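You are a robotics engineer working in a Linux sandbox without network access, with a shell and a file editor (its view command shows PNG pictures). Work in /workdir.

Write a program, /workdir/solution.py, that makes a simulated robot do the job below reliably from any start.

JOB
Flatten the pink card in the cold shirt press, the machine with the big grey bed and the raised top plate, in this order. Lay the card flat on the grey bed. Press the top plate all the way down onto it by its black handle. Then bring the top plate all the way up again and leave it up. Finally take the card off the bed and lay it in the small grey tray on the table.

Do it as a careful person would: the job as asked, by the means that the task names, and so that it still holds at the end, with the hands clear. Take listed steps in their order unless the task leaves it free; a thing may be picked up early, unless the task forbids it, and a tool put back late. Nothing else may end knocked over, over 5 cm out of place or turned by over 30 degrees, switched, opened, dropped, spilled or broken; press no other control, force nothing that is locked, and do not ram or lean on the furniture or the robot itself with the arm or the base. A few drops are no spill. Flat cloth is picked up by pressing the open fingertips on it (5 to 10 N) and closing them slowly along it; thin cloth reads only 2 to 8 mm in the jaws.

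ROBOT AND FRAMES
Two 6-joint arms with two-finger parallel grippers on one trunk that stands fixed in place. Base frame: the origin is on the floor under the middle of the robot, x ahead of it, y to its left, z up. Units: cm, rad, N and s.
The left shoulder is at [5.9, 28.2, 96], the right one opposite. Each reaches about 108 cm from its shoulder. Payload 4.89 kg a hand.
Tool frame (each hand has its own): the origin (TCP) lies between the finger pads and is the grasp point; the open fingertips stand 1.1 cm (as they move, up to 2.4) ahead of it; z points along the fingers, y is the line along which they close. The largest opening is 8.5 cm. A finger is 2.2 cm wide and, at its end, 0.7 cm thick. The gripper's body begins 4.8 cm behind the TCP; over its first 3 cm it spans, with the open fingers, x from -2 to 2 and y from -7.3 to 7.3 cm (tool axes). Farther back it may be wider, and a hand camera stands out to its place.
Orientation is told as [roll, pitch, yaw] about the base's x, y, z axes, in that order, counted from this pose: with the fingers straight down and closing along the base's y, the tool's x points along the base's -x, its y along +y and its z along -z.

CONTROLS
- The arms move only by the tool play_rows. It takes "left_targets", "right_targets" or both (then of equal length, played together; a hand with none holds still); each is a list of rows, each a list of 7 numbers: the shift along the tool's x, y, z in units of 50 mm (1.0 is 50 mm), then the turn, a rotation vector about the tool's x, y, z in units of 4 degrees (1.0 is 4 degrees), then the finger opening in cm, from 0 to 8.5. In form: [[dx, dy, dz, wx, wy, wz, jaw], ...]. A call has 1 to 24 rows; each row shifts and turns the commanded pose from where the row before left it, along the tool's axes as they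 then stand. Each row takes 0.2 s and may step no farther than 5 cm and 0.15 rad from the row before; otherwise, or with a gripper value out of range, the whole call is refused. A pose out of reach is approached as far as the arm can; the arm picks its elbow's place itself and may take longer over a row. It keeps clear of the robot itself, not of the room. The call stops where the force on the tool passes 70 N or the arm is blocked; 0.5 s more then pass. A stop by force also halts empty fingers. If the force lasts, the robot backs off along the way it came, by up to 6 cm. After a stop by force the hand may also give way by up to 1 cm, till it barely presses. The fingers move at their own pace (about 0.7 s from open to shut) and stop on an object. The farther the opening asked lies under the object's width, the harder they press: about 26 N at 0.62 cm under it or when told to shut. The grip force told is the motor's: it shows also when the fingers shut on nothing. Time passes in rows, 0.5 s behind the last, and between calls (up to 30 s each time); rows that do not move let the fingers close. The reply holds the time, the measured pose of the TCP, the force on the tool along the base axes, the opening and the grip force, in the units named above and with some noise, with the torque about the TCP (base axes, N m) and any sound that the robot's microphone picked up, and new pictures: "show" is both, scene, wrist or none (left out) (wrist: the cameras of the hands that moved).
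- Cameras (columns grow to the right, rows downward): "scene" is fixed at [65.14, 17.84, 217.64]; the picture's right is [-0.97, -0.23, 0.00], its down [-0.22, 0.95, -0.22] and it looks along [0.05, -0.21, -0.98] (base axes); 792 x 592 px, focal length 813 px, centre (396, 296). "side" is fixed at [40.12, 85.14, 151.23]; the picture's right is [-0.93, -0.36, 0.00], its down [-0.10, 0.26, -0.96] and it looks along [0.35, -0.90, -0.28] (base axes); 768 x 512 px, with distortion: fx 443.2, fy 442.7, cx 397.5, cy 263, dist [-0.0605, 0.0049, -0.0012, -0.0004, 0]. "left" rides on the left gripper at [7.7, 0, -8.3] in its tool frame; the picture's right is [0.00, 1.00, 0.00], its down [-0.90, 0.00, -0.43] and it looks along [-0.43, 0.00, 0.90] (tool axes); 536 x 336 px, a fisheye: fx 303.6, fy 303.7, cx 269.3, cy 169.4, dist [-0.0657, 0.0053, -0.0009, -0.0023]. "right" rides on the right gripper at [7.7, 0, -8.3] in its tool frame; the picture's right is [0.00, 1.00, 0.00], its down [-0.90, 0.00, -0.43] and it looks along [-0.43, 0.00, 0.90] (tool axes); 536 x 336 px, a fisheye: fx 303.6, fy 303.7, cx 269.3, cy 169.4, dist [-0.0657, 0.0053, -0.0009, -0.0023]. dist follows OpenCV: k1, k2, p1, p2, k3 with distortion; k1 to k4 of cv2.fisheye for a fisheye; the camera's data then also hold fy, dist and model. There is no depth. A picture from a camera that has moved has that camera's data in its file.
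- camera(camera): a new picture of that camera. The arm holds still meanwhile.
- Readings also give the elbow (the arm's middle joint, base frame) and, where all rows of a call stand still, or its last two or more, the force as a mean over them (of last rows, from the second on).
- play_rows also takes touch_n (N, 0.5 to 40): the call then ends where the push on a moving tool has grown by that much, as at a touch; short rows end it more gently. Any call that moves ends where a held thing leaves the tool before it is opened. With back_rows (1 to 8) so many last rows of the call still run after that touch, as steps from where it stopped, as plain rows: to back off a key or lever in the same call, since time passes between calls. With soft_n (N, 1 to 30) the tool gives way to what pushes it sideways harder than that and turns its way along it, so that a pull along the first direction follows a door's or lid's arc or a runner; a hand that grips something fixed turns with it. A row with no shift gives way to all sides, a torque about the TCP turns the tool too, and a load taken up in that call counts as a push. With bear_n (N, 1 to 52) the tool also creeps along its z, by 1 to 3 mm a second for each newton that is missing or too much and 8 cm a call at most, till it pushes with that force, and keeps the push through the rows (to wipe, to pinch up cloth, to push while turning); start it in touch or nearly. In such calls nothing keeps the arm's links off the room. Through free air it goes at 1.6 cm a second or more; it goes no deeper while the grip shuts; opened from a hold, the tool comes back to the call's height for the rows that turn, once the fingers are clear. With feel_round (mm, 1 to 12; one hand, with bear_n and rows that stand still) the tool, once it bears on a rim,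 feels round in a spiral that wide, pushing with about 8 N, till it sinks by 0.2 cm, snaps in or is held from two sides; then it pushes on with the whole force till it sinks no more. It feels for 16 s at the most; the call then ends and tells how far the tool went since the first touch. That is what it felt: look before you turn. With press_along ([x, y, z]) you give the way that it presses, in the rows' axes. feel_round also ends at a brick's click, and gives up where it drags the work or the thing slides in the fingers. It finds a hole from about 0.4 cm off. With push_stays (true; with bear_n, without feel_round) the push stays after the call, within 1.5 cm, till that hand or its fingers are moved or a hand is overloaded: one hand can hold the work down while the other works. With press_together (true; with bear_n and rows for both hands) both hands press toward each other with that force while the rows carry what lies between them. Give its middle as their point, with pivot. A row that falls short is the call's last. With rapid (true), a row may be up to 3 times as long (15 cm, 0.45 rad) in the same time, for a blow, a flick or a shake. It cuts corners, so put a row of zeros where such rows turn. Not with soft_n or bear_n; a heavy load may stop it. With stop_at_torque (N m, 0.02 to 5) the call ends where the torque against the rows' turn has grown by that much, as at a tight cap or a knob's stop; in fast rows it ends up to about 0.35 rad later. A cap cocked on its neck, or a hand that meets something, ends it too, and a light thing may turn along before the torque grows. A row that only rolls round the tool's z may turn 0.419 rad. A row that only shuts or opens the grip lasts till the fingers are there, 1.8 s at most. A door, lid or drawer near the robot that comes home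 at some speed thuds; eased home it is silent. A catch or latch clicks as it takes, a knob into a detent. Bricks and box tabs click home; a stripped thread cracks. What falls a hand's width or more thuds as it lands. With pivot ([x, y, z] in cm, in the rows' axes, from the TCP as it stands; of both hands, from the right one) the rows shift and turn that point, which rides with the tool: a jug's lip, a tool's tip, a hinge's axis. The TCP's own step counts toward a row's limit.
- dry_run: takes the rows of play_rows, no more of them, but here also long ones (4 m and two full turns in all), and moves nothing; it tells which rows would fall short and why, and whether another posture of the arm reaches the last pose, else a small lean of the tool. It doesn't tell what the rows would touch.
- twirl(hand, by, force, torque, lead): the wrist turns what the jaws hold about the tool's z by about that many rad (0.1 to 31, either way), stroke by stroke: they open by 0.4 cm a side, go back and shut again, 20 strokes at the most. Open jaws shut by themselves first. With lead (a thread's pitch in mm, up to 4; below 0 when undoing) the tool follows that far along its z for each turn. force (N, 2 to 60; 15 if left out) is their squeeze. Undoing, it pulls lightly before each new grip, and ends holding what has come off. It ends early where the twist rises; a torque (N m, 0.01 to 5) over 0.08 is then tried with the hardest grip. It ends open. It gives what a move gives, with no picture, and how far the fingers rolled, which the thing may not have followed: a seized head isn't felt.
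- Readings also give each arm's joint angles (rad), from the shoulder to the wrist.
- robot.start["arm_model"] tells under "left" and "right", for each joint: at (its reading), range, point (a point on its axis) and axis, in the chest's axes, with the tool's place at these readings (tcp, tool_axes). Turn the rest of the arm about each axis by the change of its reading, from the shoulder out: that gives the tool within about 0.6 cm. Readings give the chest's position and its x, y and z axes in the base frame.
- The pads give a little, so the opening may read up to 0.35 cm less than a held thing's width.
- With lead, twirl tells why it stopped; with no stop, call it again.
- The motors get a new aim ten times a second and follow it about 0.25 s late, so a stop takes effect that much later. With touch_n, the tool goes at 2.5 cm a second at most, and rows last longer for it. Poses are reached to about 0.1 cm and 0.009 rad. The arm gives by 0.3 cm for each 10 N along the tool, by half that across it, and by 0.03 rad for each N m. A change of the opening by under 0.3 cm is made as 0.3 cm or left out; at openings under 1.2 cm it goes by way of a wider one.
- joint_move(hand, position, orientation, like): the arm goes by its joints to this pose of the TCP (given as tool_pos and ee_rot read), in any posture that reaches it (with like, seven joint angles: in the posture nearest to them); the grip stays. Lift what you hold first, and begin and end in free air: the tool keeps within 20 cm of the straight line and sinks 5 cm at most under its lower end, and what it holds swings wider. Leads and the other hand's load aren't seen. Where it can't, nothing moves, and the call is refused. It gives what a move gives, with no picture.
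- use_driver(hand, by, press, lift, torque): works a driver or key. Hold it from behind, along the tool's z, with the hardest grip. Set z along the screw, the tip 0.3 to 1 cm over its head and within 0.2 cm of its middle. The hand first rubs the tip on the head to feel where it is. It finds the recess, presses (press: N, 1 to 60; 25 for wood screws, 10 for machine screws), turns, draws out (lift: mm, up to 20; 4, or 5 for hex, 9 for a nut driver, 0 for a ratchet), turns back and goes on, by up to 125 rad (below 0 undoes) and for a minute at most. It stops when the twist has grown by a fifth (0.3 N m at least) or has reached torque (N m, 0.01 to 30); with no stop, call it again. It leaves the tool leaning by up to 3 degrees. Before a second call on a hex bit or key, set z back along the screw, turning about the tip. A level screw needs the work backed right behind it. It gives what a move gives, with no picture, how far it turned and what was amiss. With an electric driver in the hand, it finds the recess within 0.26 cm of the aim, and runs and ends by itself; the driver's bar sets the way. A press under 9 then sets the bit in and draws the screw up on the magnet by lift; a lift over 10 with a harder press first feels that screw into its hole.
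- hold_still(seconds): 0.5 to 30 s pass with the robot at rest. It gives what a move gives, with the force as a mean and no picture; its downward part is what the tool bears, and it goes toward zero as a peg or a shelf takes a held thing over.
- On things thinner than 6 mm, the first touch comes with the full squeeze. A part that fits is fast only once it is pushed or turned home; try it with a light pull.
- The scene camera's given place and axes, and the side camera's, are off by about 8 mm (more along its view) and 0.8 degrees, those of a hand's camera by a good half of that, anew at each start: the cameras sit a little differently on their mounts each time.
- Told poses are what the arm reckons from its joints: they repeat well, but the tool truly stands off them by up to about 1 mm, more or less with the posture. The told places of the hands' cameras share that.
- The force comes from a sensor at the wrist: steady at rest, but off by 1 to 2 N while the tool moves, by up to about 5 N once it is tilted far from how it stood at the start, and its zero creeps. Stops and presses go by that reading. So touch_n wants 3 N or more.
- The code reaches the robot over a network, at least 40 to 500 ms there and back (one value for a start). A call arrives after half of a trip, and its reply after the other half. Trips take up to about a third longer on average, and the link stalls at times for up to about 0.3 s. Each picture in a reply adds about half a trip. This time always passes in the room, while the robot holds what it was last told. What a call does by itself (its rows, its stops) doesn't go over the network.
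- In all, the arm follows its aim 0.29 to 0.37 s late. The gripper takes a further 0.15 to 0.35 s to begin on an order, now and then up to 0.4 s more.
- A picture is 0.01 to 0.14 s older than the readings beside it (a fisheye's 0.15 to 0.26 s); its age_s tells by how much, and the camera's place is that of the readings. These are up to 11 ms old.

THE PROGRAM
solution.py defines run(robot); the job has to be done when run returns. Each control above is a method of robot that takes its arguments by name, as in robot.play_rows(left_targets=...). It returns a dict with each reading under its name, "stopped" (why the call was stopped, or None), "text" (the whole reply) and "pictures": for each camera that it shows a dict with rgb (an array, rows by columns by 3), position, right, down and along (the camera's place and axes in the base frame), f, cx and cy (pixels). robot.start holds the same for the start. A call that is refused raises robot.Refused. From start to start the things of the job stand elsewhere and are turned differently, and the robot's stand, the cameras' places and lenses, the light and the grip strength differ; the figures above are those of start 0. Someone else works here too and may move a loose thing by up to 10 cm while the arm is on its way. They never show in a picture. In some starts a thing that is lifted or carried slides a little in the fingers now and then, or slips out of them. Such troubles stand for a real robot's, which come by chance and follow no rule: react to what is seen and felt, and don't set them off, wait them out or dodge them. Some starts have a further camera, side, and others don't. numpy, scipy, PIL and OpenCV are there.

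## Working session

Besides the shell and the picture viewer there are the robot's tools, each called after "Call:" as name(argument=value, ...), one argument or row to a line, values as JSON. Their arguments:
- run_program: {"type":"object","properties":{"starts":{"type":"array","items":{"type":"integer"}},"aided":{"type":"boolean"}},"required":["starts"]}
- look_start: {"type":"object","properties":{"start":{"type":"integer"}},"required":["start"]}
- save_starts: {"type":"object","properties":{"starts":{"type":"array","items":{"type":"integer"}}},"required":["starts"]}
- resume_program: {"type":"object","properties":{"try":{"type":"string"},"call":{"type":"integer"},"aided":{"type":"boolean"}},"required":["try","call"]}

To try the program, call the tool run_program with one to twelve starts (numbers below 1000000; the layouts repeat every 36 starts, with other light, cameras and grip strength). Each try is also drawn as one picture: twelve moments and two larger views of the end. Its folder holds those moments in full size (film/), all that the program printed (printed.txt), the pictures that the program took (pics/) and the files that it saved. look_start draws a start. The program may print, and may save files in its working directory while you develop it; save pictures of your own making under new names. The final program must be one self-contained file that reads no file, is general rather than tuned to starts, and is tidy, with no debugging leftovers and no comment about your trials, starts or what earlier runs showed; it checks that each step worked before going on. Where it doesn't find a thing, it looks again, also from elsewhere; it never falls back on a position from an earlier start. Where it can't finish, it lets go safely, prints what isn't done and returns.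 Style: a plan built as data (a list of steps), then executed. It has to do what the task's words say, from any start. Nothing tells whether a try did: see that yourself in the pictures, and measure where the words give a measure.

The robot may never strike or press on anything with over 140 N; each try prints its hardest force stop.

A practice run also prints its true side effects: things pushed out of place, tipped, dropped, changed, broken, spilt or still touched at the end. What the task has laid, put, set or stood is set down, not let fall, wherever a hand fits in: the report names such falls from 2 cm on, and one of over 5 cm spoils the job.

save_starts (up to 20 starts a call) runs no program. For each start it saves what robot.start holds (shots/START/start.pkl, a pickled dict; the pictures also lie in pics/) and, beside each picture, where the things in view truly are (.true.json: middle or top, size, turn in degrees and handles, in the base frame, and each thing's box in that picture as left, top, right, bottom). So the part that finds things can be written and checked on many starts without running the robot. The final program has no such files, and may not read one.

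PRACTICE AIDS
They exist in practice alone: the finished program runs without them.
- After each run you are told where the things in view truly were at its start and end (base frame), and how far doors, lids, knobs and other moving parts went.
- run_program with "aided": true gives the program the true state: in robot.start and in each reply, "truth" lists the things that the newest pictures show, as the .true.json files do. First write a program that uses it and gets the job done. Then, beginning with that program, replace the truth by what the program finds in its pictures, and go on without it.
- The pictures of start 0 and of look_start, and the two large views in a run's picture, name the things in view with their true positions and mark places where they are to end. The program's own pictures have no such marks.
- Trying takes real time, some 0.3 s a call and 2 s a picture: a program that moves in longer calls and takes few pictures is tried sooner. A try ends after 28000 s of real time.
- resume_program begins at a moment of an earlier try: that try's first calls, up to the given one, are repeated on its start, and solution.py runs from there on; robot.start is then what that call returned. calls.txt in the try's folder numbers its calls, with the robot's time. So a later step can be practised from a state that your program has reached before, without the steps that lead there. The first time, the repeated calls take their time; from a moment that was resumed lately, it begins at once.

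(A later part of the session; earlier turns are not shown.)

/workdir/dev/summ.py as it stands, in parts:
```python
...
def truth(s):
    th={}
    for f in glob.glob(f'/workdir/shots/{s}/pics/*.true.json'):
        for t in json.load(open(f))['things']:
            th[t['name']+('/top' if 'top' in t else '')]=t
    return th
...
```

View /workdir/dev/m1.png

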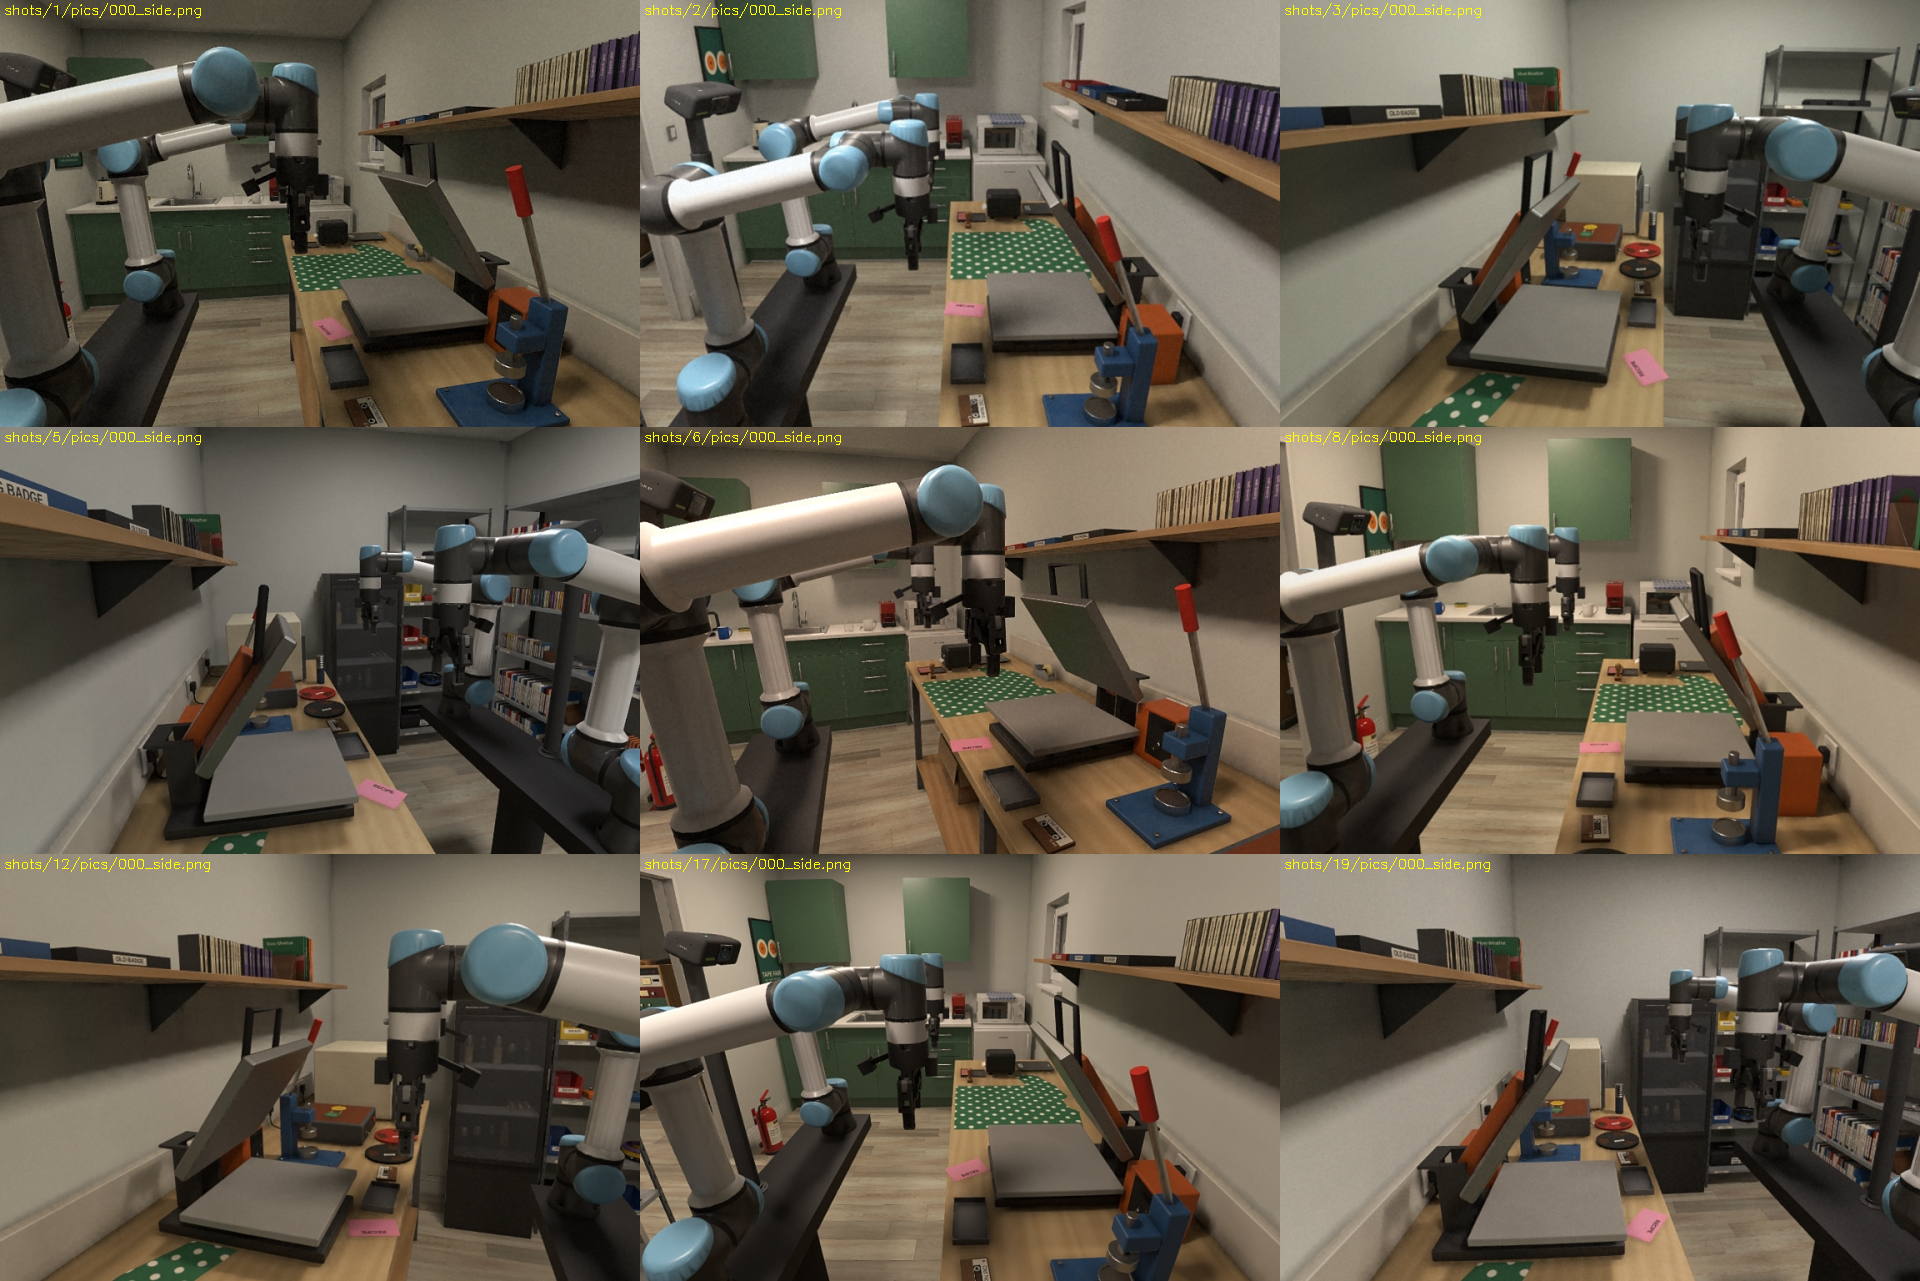

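View /workdir/dev/m2.png

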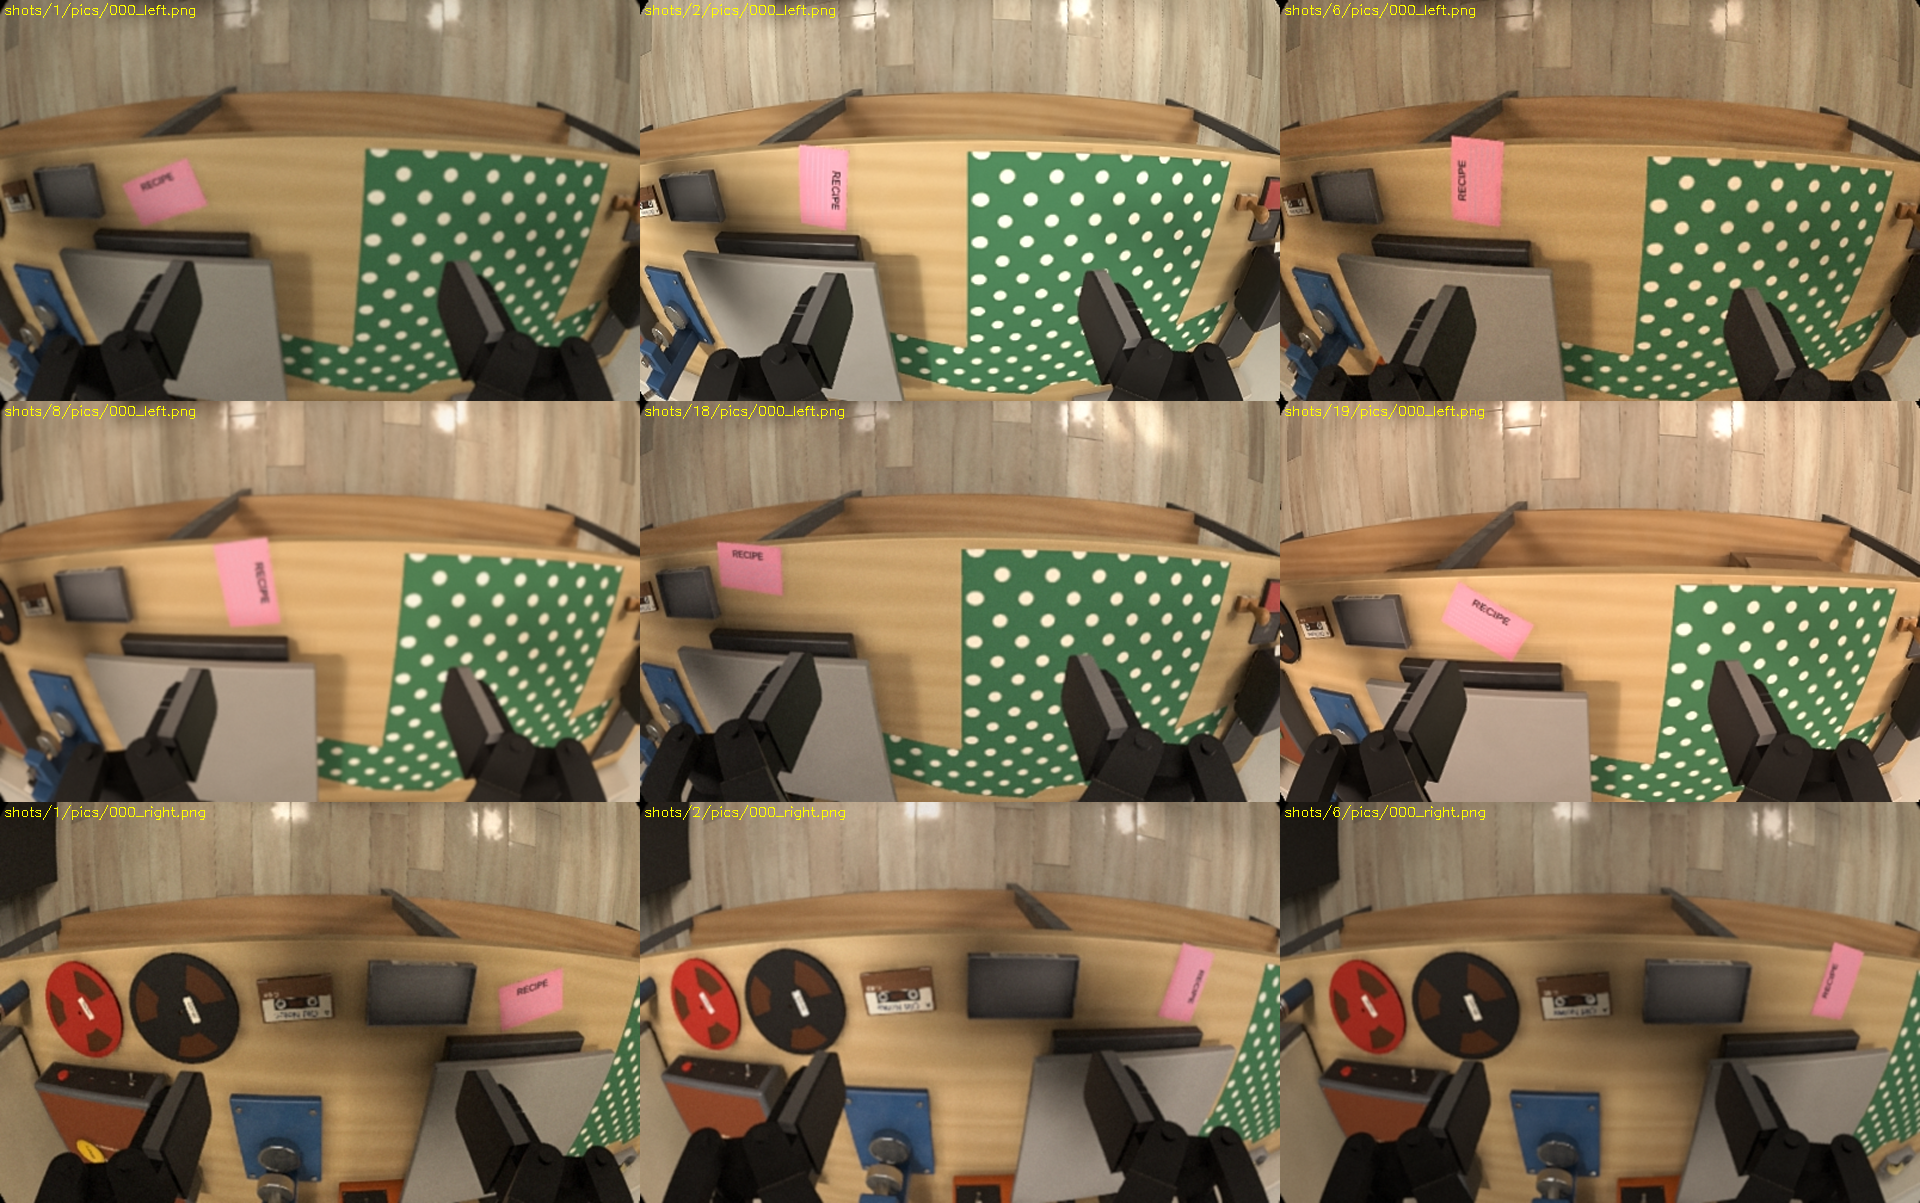

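```bash
cd /workdir; cat > dev/kin.py <<'E'
import pickle,numpy as np
from scipy.spatial.transform import Rotation as Rot
from scipy.optimize import least_squares
d=pickle.load(open('/workdir/shots/0/start.pkl','rb'))
AM=d['arm_model']; CH=np.array([0,0,96.])
R0=np.diag([-1.,1,-1])
def fk(h,q):
    m=AM[h]; R=np.eye(3); t=np.zeros(3); pts=[]
    for i in range(7):
        p=np.array(m['point'][i]); a=np.array(m['axis'][i],float)
        pts.append(R@p+t+CH)
        if not a.any(): continue
        Ri=Rot.from_rotvec(a/np.linalg.norm(a)*(q[i]-m['at'][i])).as_matrix()
        t=R@(p-Ri@p)+t; R=R@Ri
    return R@np.array(m['tcp'])+t+CH, R@np.array(m['tool_axes']).T, np.array(pts)
def ik(h,p,R,q0=None):
    m=AM[h]; q0=np.array(m['at'] if q0 is None else q0,float)
    idx=[0,1,3,4,5,6]
    def f(x):
        q=q0.copy(); q[idx]=x
        pp,RR,_=fk(h,q)
        return np.r_[pp-p,30*Rot.from_matrix(RR@R.T).as_rotvec()]
    lo=np.array(m['range'])[idx,0];hi=np.array(m['range'])[idx,1]
    r=least_squares(f,np.clip(q0[idx],lo+1e-6,hi-1e-6),bounds=(lo,hi))
    q=q0.copy(); q[idx]=r.x
    return q,np.linalg.norm(r.fun)
def path(h,poses,q=None,verbose=True):
    q=np.array(AM[h]['at']) if q is None else q
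    for name,p,R in poses:
        p0,Ra,_=fk(h,q); rv=Rot.from_matrix(R@Ra.T).as_rotvec(); worst=0
        for s in np.linspace(0,1,12)[1:]:
            q,e=ik(h,p0+(np.array(p)-p0)*s,Rot.from_rotvec(rv*s).as_matrix()@Ra,q); worst=max(worst,e)
        pts=fk(h,q)[2]
        if verbose: print(f'{name:12s}',np.round(q[[0,1,3,4,5,6]],2),'err %.2f/%.2f'%(e,worst),'elbow',pts[3].round(0),'w1',pts[4].round(0),'w2',pts[6].round(0))
    return q
def Rz(a): return Rot.from_euler('z',a,degrees=True).as_matrix()
def Ry(a): return Rot.from_euler('y',a,degrees=True).as_matrix()
def Rx(a): return Rot.from_euler('x',a,degrees=True).as_matrix()
def level(pitch=0,yaw=0,side=1):
    # side=+1: camera on +y side
    return Rz(yaw)@Ry(-90+pitch)@Rz(-90*side)@R0
if __name__=='__main__':
  for side in (1,-1):
   for bx,by in ((87,-1),(87,9),(92,9),(92,-1)):
    print('side',side,bx,by, level(0,0,side)[:,0].round(2))
    o=np.array([bx-87,by,0])
    path('left',[('above',o+[62,0,100],R0),('card',o+[60,0,88],R0),('back',o+[48,0,105],R0),('turn',o+[48,0,100],level(45,0,side)),('grip0',o+[48,0,86],level(0,0,side)),('grip',o+[53,0,86],level(0,0,side)),
      ('bed',o+[67.5,0,95],level(0,0,side)),('pre',o+[70,0,135],level(0,0,side)),('handle',o+[88,3,141],level(0,0,side)),('handle10',o+[88,3,141],level(10,0,side)),('closed',o+[65,3,106],level(10,0,side)),('bedV',o+[80,0,97],Ry(-20)@R0),('bed',o+[67.5,0,95],level(0,0,side)),('tray',o+[60,-19,90],level(30,0,side))])
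E
python3 dev/kin.py
```

```text
side 1 87 -1 [-0.  1. -0.]
above        [0.46 0.52 1.27 1.79 1.57 0.46] err 0.00/0.00 elbow [ 25.  32. 133.] w1 [ 59.  15. 124.] w2 [ 62.  -1. 114.]
card         [0.48 0.59 1.5  2.08 1.57 0.48] err 0.00/0.00 elbow [ 27.  31. 131.] w1 [ 57.  15. 112.] w2 [ 60.  -1. 102.]
back         [0.57 0.24 1.53 1.78 1.57 0.57] err 0.00/0.00 elbow [ 14.  36. 137.] w1 [ 46.  15. 129.] w2 [ 48.  -1. 119.]
turn         [ 0.77  0.25  2.05  2.92  2.09 -0.97] err 0.00/0.00 elbow [ 13.  34. 137.] w1 [ 34.  14. 111.] w2 [ 38.  -1. 110.]
grip0        [ 0.89  1.12  1.86  4.55  2.46 -1.57] err 0.00/0.00 elbow [ 30.  12. 115.] w1 [34.  7. 76.] w2 [34. -1. 86.]
grip         [ 0.8   1.13  1.8   4.5   2.38 -1.57] err 0.00/0.00 elbow [ 32.  14. 114.] w1 [38.  8. 76.] w2 [39. -1. 86.]
bed          [ 0.62  1.    1.62  4.19  2.19 -1.57] err 0.00/0.00 elbow [ 35.  21. 119.] w1 [51.  9. 85.] w2 [53. -1. 95.]
pre          [ 0.59  0.46  1.34  3.38  2.16 -1.57] err 0.00/0.00 elbow [ 21.  31. 134.] w1 [ 53.  10. 125.] w2 [ 56.  -1. 135.]
handle       [ 0.41  0.79  0.66  3.01  1.98 -1.57] err 0.00/0.00 elbow [ 33.  29. 126.] w1 [ 69.  14. 131.] w2 [ 74.   2. 141.]
handle10     [ 0.41  0.76  0.6   2.73  1.98 -1.5 ] err 0.00/0.00 elbow [ 32.  30. 127.] w1 [ 68.  14. 135.] w2 [ 74.   2. 143.]
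closed       [ 0.6   0.62  1.84  3.81  2.16 -1.45] err 0.00/0.00 elbow [ 26.  28. 131.] w1 [ 47.  14. 100.] w2 [ 51.   2. 108.]
bedV         [0.41 0.78 1.04 2.14 1.71 0.39] err 0.00/0.00 elbow [ 33.  29. 126.] w1 [ 68.  14. 117.] w2 [ 75.  -1. 110.]
bed          [ 0.62  1.    1.62  4.19  2.19 -1.57] err 0.00/0.00 elbow [ 35.  21. 119.] w1 [51.  9. 85.] w2 [53. -1. 95.]
tray         [ 0.89  0.92  1.41  3.16  2.31 -1.02] err 0.00/0.00 elbow [ 27.  15. 122.] w1 [45. -7. 95.] w2 [ 48. -20.  97.]
side 1 87 9 [-0.  1. -0.]
above        [0.32 0.39 1.47 1.86 1.57 0.32] err 0.00/0.00 elbow [ 21.  36. 135.] w1 [ 57.  24. 124.] w2 [ 62.   9. 114.]
card         [0.34 0.47 1.69 2.16 1.57 0.34] err 0.00/0.00 elbow [ 24.  35. 134.] w1 [ 55.  24. 112.] w2 [ 60.   9. 102.]
back         [0.41 0.08 1.72 1.81 1.57 0.41] err 0.00/0.00 elbow [  9.  40. 138.] w1 [ 44.  25. 129.] w2 [ 48.   9. 119.]
turn         [ 0.59  0.08  2.27  3.04  1.98 -1.13] err 0.00/0.00 elbow [  9.  39. 138.] w1 [ 32.  24. 111.] w2 [ 38.   9. 110.]
grip0        [ 0.72  1.1   2.11  4.76  2.29 -1.56] err 0.41/0.41 elbow [ 34.  17. 115.] w1 [32. 18. 76.] w2 [34.  9. 86.]
grip         [ 0.63  1.1   2.04  4.72  2.2  -1.57] err 0.00/0.00 elbow [ 36.  19. 115.] w1 [36. 19. 76.] w2 [39.  9. 86.]
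bed          [ 0.45  0.92  1.85  4.35  2.02 -1.57] err 0.00/0.00 elbow [ 36.  27. 122.] w1 [49. 20. 85.] w2 [53.  9. 95.]
pre          [ 0.43  0.3   1.57  3.44  2.   -1.57] err 0.00/0.00 elbow [ 17.  36. 137.] w1 [ 51.  21. 125.] w2 [ 56.   9. 135.]
handle       [ 0.27  0.62  0.95  3.13  1.84 -1.57] err 0.00/0.00 elbow [ 29.  35. 131.] w1 [ 67.  24. 131.] w2 [ 74.  12. 141.]
handle10     [ 0.27  0.58  0.9   2.86  1.84 -1.52] err 0.00/0.00 elbow [ 28.  35. 132.] w1 [ 66.  25. 135.] w2 [ 74.  12. 143.]
closed       [ 0.41  0.51  2.05  3.94  1.98 -1.5 ] err 0.00/0.00 elbow [ 25.  33. 133.] w1 [ 45.  24. 100.] w2 [ 51.  12. 108.]
bedV         [0.28 0.66 1.26 2.25 1.67 0.27] err 0.00/0.00 elbow [ 31.  34. 130.] w1 [ 66.  24. 116.] w2 [ 75.   9. 110.]
bed          [ 0.45  0.92  1.85  4.35  2.02 -1.57] err 0.00/0.00 elbow [ 36.  27. 122.] w1 [49. 20. 85.] w2 [53.  9. 95.]
tray         [ 0.79  0.8   1.7   3.39  2.23 -1.11] err 0.00/0.00 elbow [ 27.  20. 126.] w1 [44.  3. 94.] w2 [ 48. -10.  97.]
side 1 92 9 [-0.  1. -0.]
above        [0.3  0.49 1.32 1.81 1.57 0.3 ] err 0.00/0.00 elbow [ 25.  35. 134.] w1 [ 61.  24. 124.] w2 [ 67.   9. 114.]
card         [0.31 0.56 1.55 2.1  1.57 0.31] err 0.00/0.00 elbow [ 27.  34. 132.] w1 [ 59.  24. 112.] w2 [ 65.   9. 102.]
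back         [0.38 0.18 1.61 1.79 1.57 0.38] err 0.00/0.00 elbow [ 13.  39. 138.] w1 [ 48.  24. 129.] w2 [ 53.   9. 119.]
turn         [ 0.53  0.16  2.18  3.06  1.94 -1.18] err 0.00/0.00 elbow [ 12.  38. 138.] w1 [ 36.  24. 111.] w2 [ 43.   9. 110.]
grip0        [ 0.63  1.1   2.04  4.72  2.2  -1.57] err 0.00/0.00 elbow [ 36.  19. 115.] w1 [36. 19. 76.] w2 [39.  9. 86.]
grip         [ 0.55  1.11  1.96  4.64  2.13 -1.57] err 0.00/0.00 elbow [ 38.  21. 115.] w1 [40. 20. 76.] w2 [44.  9. 86.]
bed          [ 0.41  0.96  1.73  4.26  1.98 -1.57] err 0.00/0.00 elbow [ 38.  27. 120.] w1 [53. 21. 85.] w2 [58.  9. 95.]
pre          [ 0.39  0.39  1.45  3.41  1.96 -1.57] err 0.00/0.00 elbow [ 21.  35. 135.] w1 [ 56.  21. 125.] w2 [ 61.   9. 135.]
handle       [ 0.25  0.76  0.7   3.03  1.82 -1.57] err 0.00/0.00 elbow [ 34.  34. 127.] w1 [ 72.  24. 131.] w2 [ 79.  12. 141.]
handle10     [ 0.25  0.73  0.64  2.76  1.82 -1.53] err 0.00/0.00 elbow [ 33.  34. 128.] w1 [ 71.  25. 135.] w2 [ 79.  12. 143.]
closed       [ 0.37  0.57  1.93  3.88  1.94 -1.5 ] err 0.00/0.00 elbow [ 27.  33. 132.] w1 [ 49.  25. 100.] w2 [ 56.  12. 108.]
bedV         [0.26 0.77 1.06 2.17 1.66 0.25] err 0.00/0.00 elbow [ 34.  34. 127.] w1 [ 71.  24. 116.] w2 [ 80.   9. 110.]
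bed          [ 0.41  0.96  1.73  4.26  1.98 -1.57] err 0.00/0.00 elbow [ 38.  27. 120.] w1 [53. 21. 85.] w2 [58.  9. 95.]
tray         [ 0.73  0.84  1.6   3.36  2.19 -1.15] err 0.00/0.00 elbow [ 29.  20. 124.] w1 [48.  4. 94.] w2 [ 53. -10.  97.]
side 1 92 -1 [-0.  1. -0.]
above        [0.43 0.62 1.11 1.73 1.57 0.43] err 0.00/0.00 elbow [ 28.  31. 131.] w1 [ 63.  15. 124.] w2 [ 67.  -1. 114.]
card         [0.45 0.67 1.35 2.02 1.57 0.45] err 0.00/0.00 elbow [ 30.  30. 129.] w1 [ 61.  15. 112.] w2 [ 65.  -1. 102.]
back         [0.53 0.33 1.42 1.75 1.57 0.53] err 0.00/0.00 elbow [ 17.  34. 136.] w1 [ 51.  15. 129.] w2 [ 53.  -1. 119.]
turn         [ 0.7   0.31  1.97  2.93  2.05 -1.03] err 0.00/0.00 elbow [ 15.  33. 137.] w1 [ 38.  14. 111.] w2 [ 43.  -1. 110.]
grip0        [ 0.8   1.13  1.8   4.5   2.38 -1.57] err 0.00/0.00 elbow [ 32.  14. 114.] w1 [38.  8. 76.] w2 [39. -1. 86.]
grip         [ 0.73  1.14  1.72  4.43  2.3  -1.57] err 0.00/0.00 elbow [ 34.  16. 114.] w1 [42.  8. 76.] w2 [44. -1. 86.]
bed          [ 0.57  1.04  1.5   4.11  2.14 -1.57] err 0.00/0.00 elbow [ 37.  22. 117.] w1 [55. 10. 85.] w2 [58. -1. 95.]
pre          [ 0.55  0.55  1.21  3.33  2.12 -1.57] err 0.00/0.00 elbow [ 25.  30. 132.] w1 [ 57.  10. 125.] w2 [ 61.  -1. 135.]
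handle       [ 0.39  1.01  0.23  2.82  1.96 -1.57] err 0.00/0.00 elbow [ 39.  28. 118.] w1 [ 74.  14. 131.] w2 [ 79.   2. 141.]
handle10     [ 0.38  1.05  0.03  2.47  1.95 -1.5 ] err 0.08/0.08 elbow [ 40.  28. 117.] w1 [ 72.  15. 135.] w2 [ 79.   2. 143.]
closed       [ 0.54  0.67  1.72  3.76  2.11 -1.47] err 0.00/0.00 elbow [ 28.  28. 129.] w1 [ 51.  14. 100.] w2 [ 56.   2. 108.]
bedV         [0.38 0.9  0.81 2.04 1.7  0.36] err 0.00/0.00 elbow [ 37.  29. 122.] w1 [ 73.  14. 117.] w2 [ 80.  -1. 110.]
bed          [ 0.57  1.04  1.5   4.11  2.14 -1.57] err 0.00/0.00 elbow [ 37.  22. 117.] w1 [55. 10. 85.] w2 [58. -1. 95.]
tray         [ 0.84  0.97  1.3   3.14  2.27 -1.07] err 0.00/0.00 elbow [ 29.  15. 120.] w1 [49. -7. 95.] w2 [ 53. -20.  97.]
side -1 87 -1 [-0. -1. -0.]
above        [0.46 0.52 1.27 1.79 1.57 0.46] err 0.00/0.00 elbow [ 25.  32. 133.] w1 [ 59.  15. 124.] w2 [ 62.  -1. 114.]
card         [0.48 0.59 1.5  2.08 1.57 0.48] err 0.00/0.00 elbow [ 27.  31. 131.] w1 [ 57.  15. 112.] w2 [ 60.  -1. 102.]
back         [0.57 0.24 1.53 1.78 1.57 0.57] err 0.00/0.00 elbow [ 14.  36. 137.] w1 [ 46.  15. 129.] w2 [ 48.  -1. 119.]
turn         [0.77 0.25 2.05 2.91 2.09 2.17] err 0.00/0.00 elbow [ 13.  34. 137.] w1 [ 34.  14. 111.] w2 [ 38.  -1. 110.]
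grip0        [0.89 1.12 1.86 4.55 2.46 1.57] err 0.00/0.00 elbow [ 30.  12. 115.] w1 [34.  7. 76.] w2 [34. -1. 86.]
grip         [0.8  1.13 1.8  4.5  2.38 1.57] err 0.00/0.00 elbow [ 32.  14. 114.] w1 [38.  8. 76.] w2 [39. -1. 86.]
bed          [0.62 1.   1.62 4.19 2.19 1.57] err 0.00/0.00 elbow [ 35.  21. 119.] w1 [51.  9. 85.] w2 [53. -1. 95.]
pre          [0.59 0.46 1.34 3.38 2.16 1.57] err 0.00/0.00 elbow [ 21.  31. 134.] w1 [ 53.  10. 125.] w2 [ 56.  -1. 135.]
handle       [0.41 0.79 0.65 3.01 1.98 1.57] err 0.00/0.00 elbow [ 33.  29. 126.] w1 [ 69.  14. 131.] w2 [ 74.   2. 141.]
handle10     [0.41 0.76 0.6  2.73 1.98 1.65] err 0.00/0.00 elbow [ 32.  30. 127.] w1 [ 68.  14. 135.] w2 [ 74.   2. 143.]
closed       [0.6  0.62 1.84 3.81 2.16 1.69] err 0.00/0.00 elbow [ 26.  28. 131.] w1 [ 47.  14. 100.] w2 [ 51.   2. 108.]
bedV         [0.41 0.78 1.04 2.14 1.71 0.39] err 0.00/0.00 elbow [ 33.  29. 126.] w1 [ 68.  14. 117.] w2 [ 75.  -1. 110.]
bed          [0.62 1.   1.62 4.19 2.19 1.57] err 0.00/0.00 elbow [ 35.  21. 119.] w1 [51.  9. 85.] w2 [53. -1. 95.]
tray         [0.89 0.92 1.41 3.16 2.31 2.12] err 0.00/0.00 elbow [ 27.  15. 122.] w1 [45. -7. 95.] w2 [ 48. -20.  97.]
side -1 87 9 [-0. -1. -0.]
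above        [0.32 0.39 1.47 1.86 1.57 0.32] err 0.00/0.00 elbow [ 21.  36. 135.] w1 [ 57.  24. 124.] w2 [ 62.   9. 114.]
card         [0.34 0.47 1.69 2.16 1.57 0.34] err 0.00/0.00 elbow [ 24.  35. 134.] w1 [ 55.  24. 112.] w2 [ 60.   9. 102.]
back         [0.41 0.08 1.72 1.81 1.57 0.41] err 0.00/0.00 elbow [  9.  40. 138.] w1 [ 44.  25. 129.] w2 [ 48.   9. 119.]
turn         [0.59 0.08 2.27 3.04 1.98 2.02] err 0.00/0.00 elbow [  9.  39. 138.] w1 [ 32.  24. 111.] w2 [ 38.   9. 110.]
grip0        [0.72 1.1  2.11 4.76 2.29 1.58] err 0.41/0.41 elbow [ 34.  17. 115.] w1 [32. 18. 76.] w2 [34.  9. 86.]
grip         [0.63 1.1  2.04 4.72 2.2  1.57] err 0.00/0.00 elbow [ 36.  19. 115.] w1 [36. 19. 76.] w2 [39.  9. 86.]
bed          [0.45 0.92 1.85 4.35 2.02 1.57] err 0.00/0.00 elbow [ 36.  27. 122.] w1 [49. 20. 85.] w2 [53.  9. 95.]
pre          [0.43 0.3  1.57 3.44 2.   1.57] err 0.00/0.00 elbow [ 17.  36. 137.] w1 [ 51.  21. 125.] w2 [ 56.   9. 135.]
handle       [0.27 0.62 0.95 3.13 1.84 1.57] err 0.00/0.00 elbow [ 29.  35. 131.] w1 [ 67.  24. 131.] w2 [ 74.  12. 141.]
handle10     [0.27 0.58 0.9  2.86 1.84 1.62] err 0.00/0.00 elbow [ 28.  35. 132.] w1 [ 66.  25. 135.] w2 [ 74.  12. 143.]
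closed       [0.41 0.51 2.05 3.94 1.98 1.65] err 0.00/0.00 elbow [ 25.  33. 133.] w1 [ 45.  24. 100.] w2 [ 51.  12. 108.]
bedV         [0.28 0.66 1.26 2.25 1.67 0.27] err 0.00/0.00 elbow [ 31.  34. 130.] w1 [ 66.  24. 116.] w2 [ 75.   9. 110.]
bed          [0.45 0.92 1.85 4.35 2.02 1.57] err 0.00/0.00 elbow [ 36.  27. 122.] w1 [49. 20. 85.] w2 [53.  9. 95.]
tray         [0.79 0.8  1.7  3.39 2.23 2.03] err 0.00/0.00 elbow [ 27.  20. 126.] w1 [44.  3. 94.] w2 [ 48. -10.  97.]
side -1 92 9 [-0. -1. -0.]
above        [0.3  0.49 1.32 1.81 1.57 0.3 ] err 0.00/0.00 elbow [ 25.  35. 134.] w1 [ 61.  24. 124.] w2 [ 67.   9. 114.]
card         [0.31 0.56 1.55 2.1  1.57 0.31] err 0.00/0.00 elbow [ 27.  34. 132.] w1 [ 59.  24. 112.] w2 [ 65.   9. 102.]
back         [0.38 0.18 1.61 1.79 1.57 0.38] err 0.00/0.00 elbow [ 13.  39. 138.] w1 [ 48.  24. 129.] w2 [ 53.   9. 119.]
turn         [0.53 0.16 2.18 3.06 1.94 1.96] err 0.00/0.00 elbow [ 12.  38. 138.] w1 [ 36.  24. 111.] w2 [ 43.   9. 110.]
grip0        [0.63 1.1  2.04 4.72 2.2  1.57] err 0.00/0.00 elbow [ 36.  19. 115.] w1 [36. 19. 76.] w2 [39.  9. 86.]
grip         [0.56 1.11 1.96 4.64 2.13 1.57] err 0.00/0.00 elbow [ 38.  21. 115.] w1 [40. 20. 76.] w2 [44.  9. 86.]
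bed          [0.41 0.96 1.73 4.26 1.98 1.57] err 0.00/0.00 elbow [ 38.  27. 120.] w1 [53. 21. 85.] w2 [58.  9. 95.]
pre          [0.39 0.39 1.45 3.41 1.96 1.57] err 0.00/0.00 elbow [ 21.  35. 135.] w1 [ 56.  21. 125.] w2 [ 61.   9. 135.]
handle       [0.25 0.76 0.7  3.03 1.82 1.57] err 0.00/0.00 elbow [ 34.  34. 127.] w1 [ 72.  24. 131.] w2 [ 79.  12. 141.]
handle10     [0.25 0.73 0.64 2.76 1.82 1.62] err 0.00/0.00 elbow [ 33.  34. 128.] w1 [ 71.  25. 135.] w2 [ 79.  12. 143.]
closed       [0.37 0.57 1.93 3.88 1.94 1.64] err 0.00/0.00 elbow [ 27.  33. 132.] w1 [ 49.  25. 100.] w2 [ 56.  12. 108.]
bedV         [0.26 0.77 1.06 2.17 1.66 0.25] err 0.00/0.00 elbow [ 34.  34. 127.] w1 [ 71.  24. 116.] w2 [ 80.   9. 110.]
bed          [0.41 0.96 1.73 4.26 1.98 1.57] err 0.00/0.00 elbow [ 38.  27. 120.] w1 [53. 21. 85.] w2 [58.  9. 95.]
tray         [0.73 0.84 1.6  3.36 2.19 1.99] err 0.00/0.00 elbow [ 29.  20. 124.] w1 [48.  4. 94.] w2 [ 53. -10.  97.]
side -1 92 -1 [-0. -1. -0.]
above        [0.43 0.62 1.11 1.73 1.57 0.43] err 0.00/0.00 elbow [ 28.  31. 131.] w1 [ 63.  15. 124.] w2 [ 67.  -1. 114.]
card         [0.45 0.67 1.35 2.02 1.57 0.45] err 0.00/0.00 elbow [ 30.  30. 129.] w1 [ 61.  15. 112.] w2 [ 65.  -1. 102.]
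back         [0.53 0.33 1.42 1.75 1.57 0.53] err 0.00/0.00 elbow [ 17.  34. 136.] w1 [ 51.  15. 129.] w2 [ 53.  -1. 119.]
turn         [0.7  0.31 1.97 2.93 2.05 2.11] err 0.00/0.00 elbow [ 15.  33. 137.] w1 [ 38.  14. 111.] w2 [ 43.  -1. 110.]
grip0        [0.8  1.13 1.8  4.5  2.38 1.57] err 0.00/0.00 elbow [ 32.  14. 114.] w1 [38.  8. 76.] w2 [39. -1. 86.]
grip         [0.73 1.14 1.72 4.43 2.3  1.57] err 0.00/0.00 elbow [ 34.  16. 114.] w1 [42.  8. 76.] w2 [44. -1. 86.]
bed          [0.57 1.04 1.5  4.11 2.14 1.57] err 0.00/0.00 elbow [ 37.  22. 117.] w1 [55. 10. 85.] w2 [58. -1. 95.]
pre          [0.55 0.55 1.21 3.33 2.12 1.57] err 0.00/0.00 elbow [ 25.  30. 132.] w1 [ 57.  10. 125.] w2 [ 61.  -1. 135.]
handle       [0.39 1.02 0.23 2.82 1.96 1.57] err 0.00/0.00 elbow [ 39.  28. 118.] w1 [ 74.  14. 131.] w2 [ 79.   2. 141.]
handle10     [0.38 1.05 0.03 2.47 1.95 1.64] err 0.09/0.09 elbow [ 40.  28. 117.] w1 [ 72.  15. 135.] w2 [ 79.   2. 143.]
closed       [0.54 0.67 1.72 3.76 2.11 1.68] err 0.00/0.00 elbow [ 28.  28. 129.] w1 [ 51.  14. 100.] w2 [ 56.   2. 108.]
bedV         [0.38 0.9  0.81 2.04 1.7  0.36] err 0.00/0.00 elbow [ 37.  29. 122.] w1 [ 73.  14. 117.] w2 [ 80.  -1. 110.]
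bed          [0.57 1.04 1.5  4.11 2.14 1.57] err 0.00/0.00 elbow [ 37.  22. 117.] w1 [55. 10. 85.] w2 [58. -1. 95.]
tray         [0.84 0.97 1.3  3.14 2.27 2.08] err 0.00/0.00 elbow [ 29.  15. 120.] w1 [49. -7. 95.] w2 [ 53. -20.  97.]
```

```bash
cd /workdir; cat > dev/cam.py <<'E'
import numpy as np,cv2,pickle
def project(pic,P):
    P=np.asarray(P,float); A=np.array([pic['right'],pic['down'],pic['along']],float)
    c=(P-pic['position'])@A.T
    x,y=c[...,0]/c[...,2],c[...,1]/c[...,2]
    m=pic.get('model')
    if m=='fisheye':
        k=pic['dist']; r=np.hypot(c[...,0],c[...,1])+1e-9; t=np.arctan2(r,c[...,2])
        td=t*(1+k[0]*t**2+k[1]*t**4+k[2]*t**6+k[3]*t**8); x,y=c[...,0]/r*td,c[...,1]/r*td
    elif m:
        k1,k2,p1,p2,k3=pic['dist']; r2=x*x+y*y; s=1+k1*r2+k2*r2**2+k3*r2**3
        x,y=x*s+2*p1*x*y+p2*(r2+2*x*x),y*s+p1*(r2+2*y*y)+2*p2*x*y
    return np.stack([pic['f']*x+pic['cx'],pic.get('fy',pic['f'])*y+pic['cy']],-1)
def ortho(pic,z,x0,x1,y0,y1,s=10):
    # rows: x descending, cols: y descending (as seen from the robot)
    xs=np.arange(x1,x0,-1/s); ys=np.arange(y1,y0,-1/s)
    X,Y=np.meshgrid(xs,ys,indexing='ij'); uv=project(pic,np.stack([X,Y,np.full_like(X,z)],-1)).astype(np.float32)
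    return cv2.remap(pic['rgb'],uv[...,0],uv[...,1],cv2.INTER_CUBIC)
def grid(im,x0,x1,y0,y1,s,step=5):
    im=im.copy()
    for x in range(int(np.ceil(x0/step))*step,int(x1),step):
        r=int(round((x1-x)*s)); cv2.line(im,(0,r),(12,r),(255,255,0),1); cv2.putText(im,str(x),(14,r+4),0,0.35,(255,255,0),1)
    for y in range(int(np.ceil(y0/step))*step,int(y1),step):
        c=int(round((y1-y)*s)); cv2.line(im,(c,0),(c,12),(255,255,0),1); cv2.putText(im,str(y),(c-8,24),0,0.35,(255,255,0),1)
    return im
def load(s): return pickle.load(open(f'/workdir/shots/{s}/start.pkl','rb'))
E
python3 - <<'E'
import sys; sys.path.insert(0,'dev')
from cam import *
rows=[]
for s in (0,6,19):
    d=load(s)
    rows.append(np.hstack([grid(ortho(d['pictures'][c],86,48,92,-35,35,9),48,92,-35,35,9) for c in ('scene','left','right')]))
cv2.imwrite('dev/m1.png',np.vstack(rows)[...,::-1])
E
```

```text
(no output)
```

View /workdir/dev/m1.png

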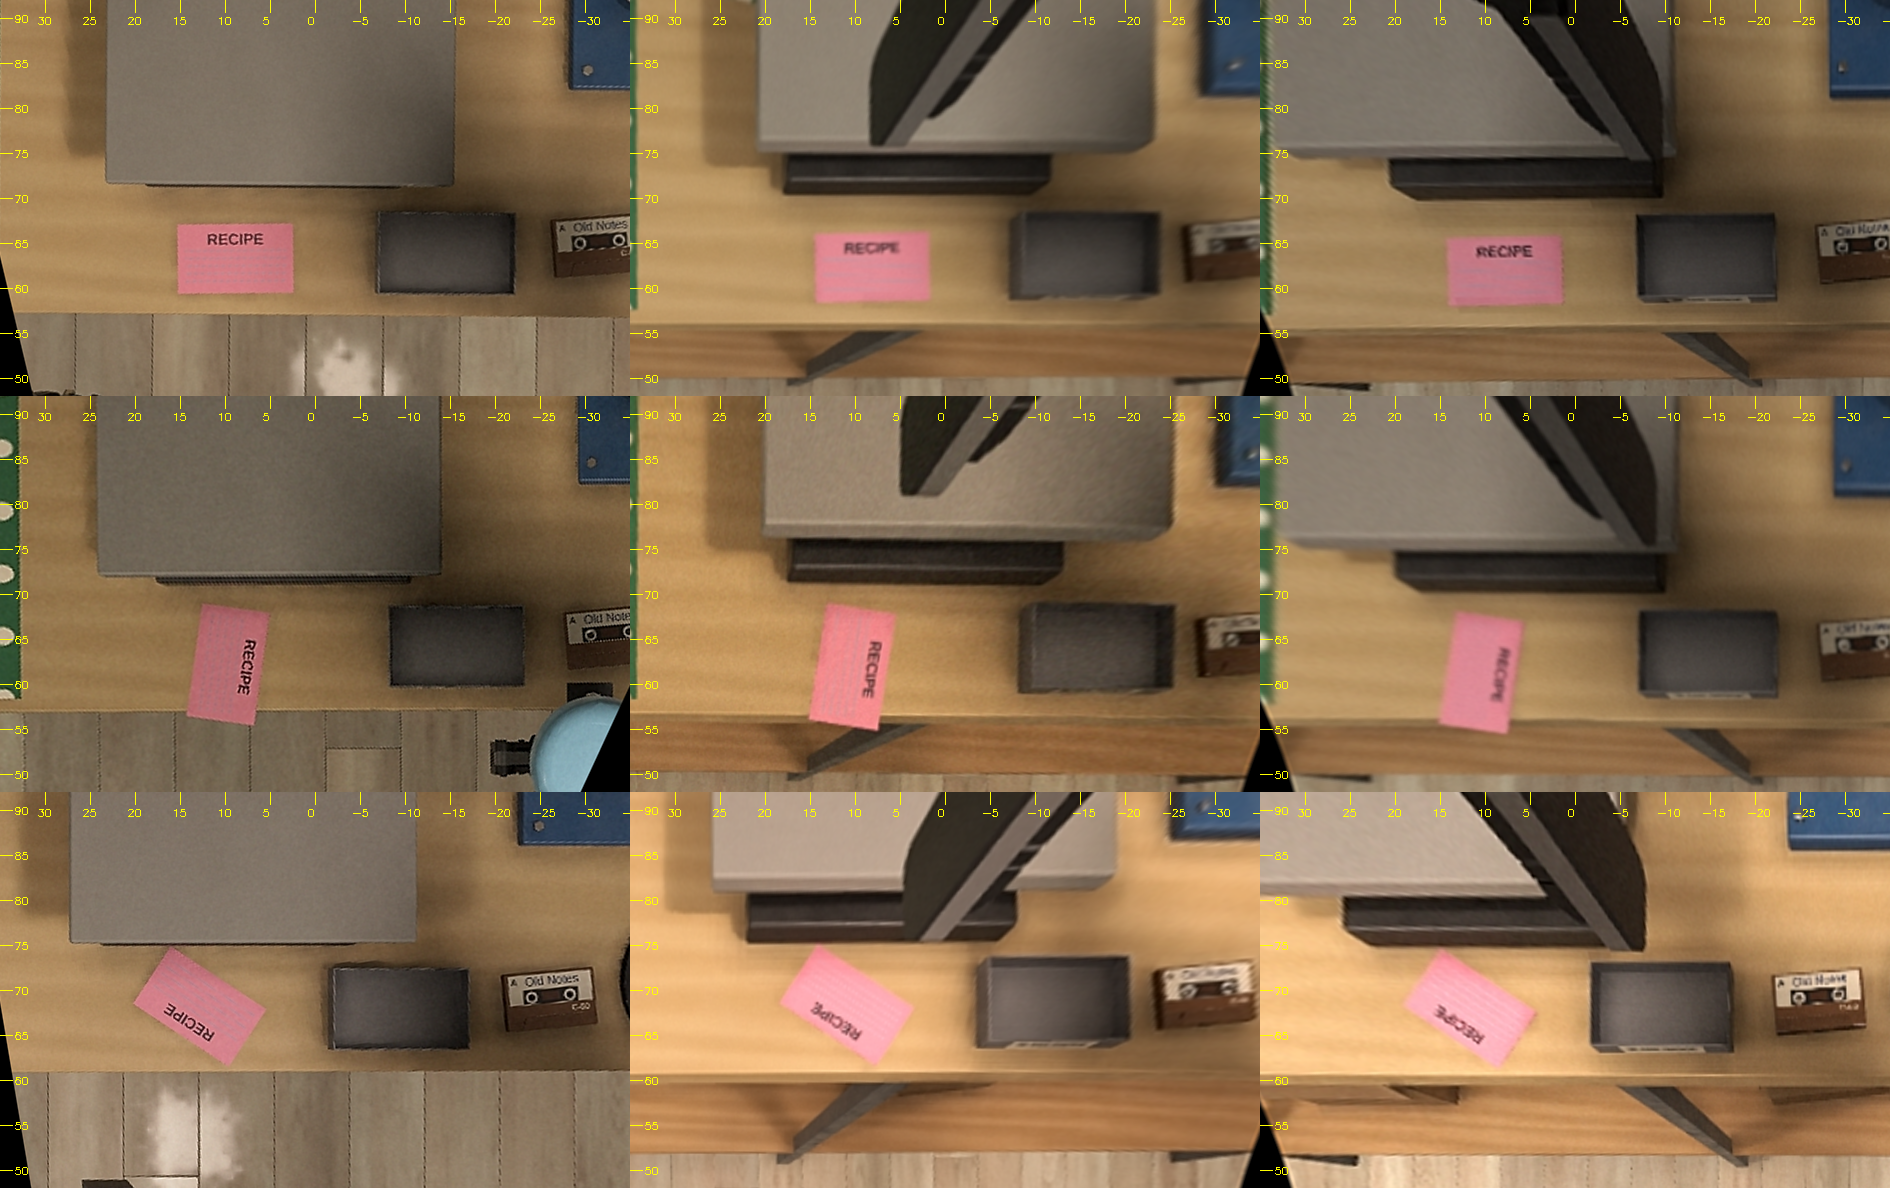

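```bash
cd /workdir; cat > dev/lib0.py <<'E'
import numpy as np, cv2, pickle, json
from scipy.spatial.transform import Rotation as Rot
np.set_printoptions(precision=2, suppress=True, linewidth=160)
R0=np.diag([-1.,1,-1])
def Rz(a): return Rot.from_euler('z',a,degrees=True).as_matrix()
def Ry(a): return Rot.from_euler('y',a,degrees=True).as_matrix()
def Rx(a): return Rot.from_euler('x',a,degrees=True).as_matrix()
def level(pitch=0,yaw=0,side=1): return Rz(yaw)@Ry(-90+pitch)@Rz(-90*side)@R0
class Bot:
    def __init__(s,robot):
        s.r=robot; s.last=dict(robot.start); s.jaw={h:min(8.5,max(0,s.last[h+'_finger_gap'])) for h in('left','right')}; s.truth={}; s.take(robot.start); s.n=0; s.pics=[]
    def take(s,r):
        s.last.update(r)
        for t in r.get('truth') or []: s.truth[t['name']+('/top' if 'top' in t else '')]=t
        return r
    def pose(s,h):
        return np.array(s.last[h+'_tool_pos']), Rot.from_euler('xyz',s.last[h+'_ee_rot']).as_matrix()@R0
    def rows(s,h,ways,step,turn,jaw):
        p,R=s.pose(h); rows=[]
        for q,Q in ways:
            q=p if q is None else np.array(q,float); Q=R if Q is None else Q
            rv=Rot.from_matrix(R.T@Q).as_rotvec()
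            n=max(1,int(np.ceil(max(np.linalg.norm(q-p)/step,np.linalg.norm(rv)/turn))))
            d=(q-p)/n; dR=Rot.from_rotvec(rv/n).as_matrix()
            for i in range(n):
                rows.append([*(R.T@d/5),*(np.degrees(rv/n)/4),jaw]); R=R@dR
            p=q
        return [[float(v) for v in r] for r in rows]
    def go(s,h,*ways,step=3,turn=0.12,jaw=None,hold=0,tag='',**kw):
        if jaw is not None: s.jaw[h]=jaw
        rows=s.rows(h,ways,step,turn,s.jaw[h])+[[0,0,0,0,0,0,s.jaw[h]]]*hold
        for i in range(0,len(rows),24):
            r=s.take(s.r.play_rows(**{h+'_targets':rows[i:i+24]},**kw)); s.n+=1
            if r['stopped']: break
        s.log(h,r,tag,ways[-1] if ways else None)
        return r
    def log(s,h,r,tag,w=None):
        p,R=s.pose(h); e=''
        if w is not None and w[1] is not None: e='rerr %.2f'%np.degrees(np.linalg.norm(Rot.from_matrix(R.T@w[1]).as_rotvec()))
        print(f"#{s.n} {tag:10s} t={r['time']:.1f} {h[0]} p={p} aim={None if w is None or w[0] is None else np.array(w[0],float)} {e} F={np.array(r[h+'_wrist_force'])} T={np.array(r[h+'_ft_torque'])} gap={r[h+'_finger_gap']} g={r[h+'_gripper_force']} stop={r['stopped']}")
        for l in r['text'].split('\n'):
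            if not l.startswith(('time','left_','right_','chest','stopped')): print('      |',l[:300])
    def look(s,c,tag=''):
        r=s.take(s.r.camera(camera=c)); s.n+=1
        k=s.truth.get('tape log card',{}); pl=s.truth.get('shirt press platen',{})
        print(f'#{s.n} look',c,tag,'card',k.get('centre'),k.get('yaw'),k.get('tilt'),'platen',pl.get('now'),pl.get('handles'))
        return r['pictures'][c]
E
cat > dev/exp1.py <<'E'
def run(robot):
    b=Bot(robot); L='left'
    c=np.array(b.truth['tape log card']['centre']); yaw=b.truth['tape log card']['yaw']
    b.go(L,(c+[-2,0,16],R0),tag='above')
    pic=b.look(L); print({k:v for k,v in pic.items() if k!='rgb'}); print(b.last.keys())
    c=np.array(b.truth['tape log card']['centre']); yaw=b.truth['tape log card']['yaw']
    d=(90-yaw+90)%180-90
    print('turn by',d)
    Q=Rz(-d/2)@R0
    b.go(L,(c+[-1,0,5],Q),jaw=4.5,hold=3,tag='pre')
    b.look(L)
    r=b.go(L,(c+[-1,0,0],Q),step=0.4,touch_n=3,tag='touch'); print(r['text'])
    r=b.go(L,hold=4,tag='still')
    p,_=b.pose(L)
    r=b.go(L,hold=6,bear_n=6,tag='bear'); print(r['text'])
    r=b.go(L,hold=4,tag='still')
    p,_=b.pose(L)
    b.go(L,((61,p[1],p[2]),Rz(d/2)@R0),step=0.6,turn=0.06,bear_n=6,tag='turn')
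    b.look(L); b.look('side')
    p,_=b.pose(L)
    b.go(L,(p+[-1,-4,0],None),step=0.6,turn=0.06,bear_n=6,tag='drag')
    b.look(L)
    p,_=b.pose(L)
    b.go(L,(p+[0,0,3],None),(p+[-2,0,14],R0),tag='up')
    b.look(L); b.look('scene')
E
cat dev/lib0.py dev/exp1.py > solution.py
```

```text
(no output)
```

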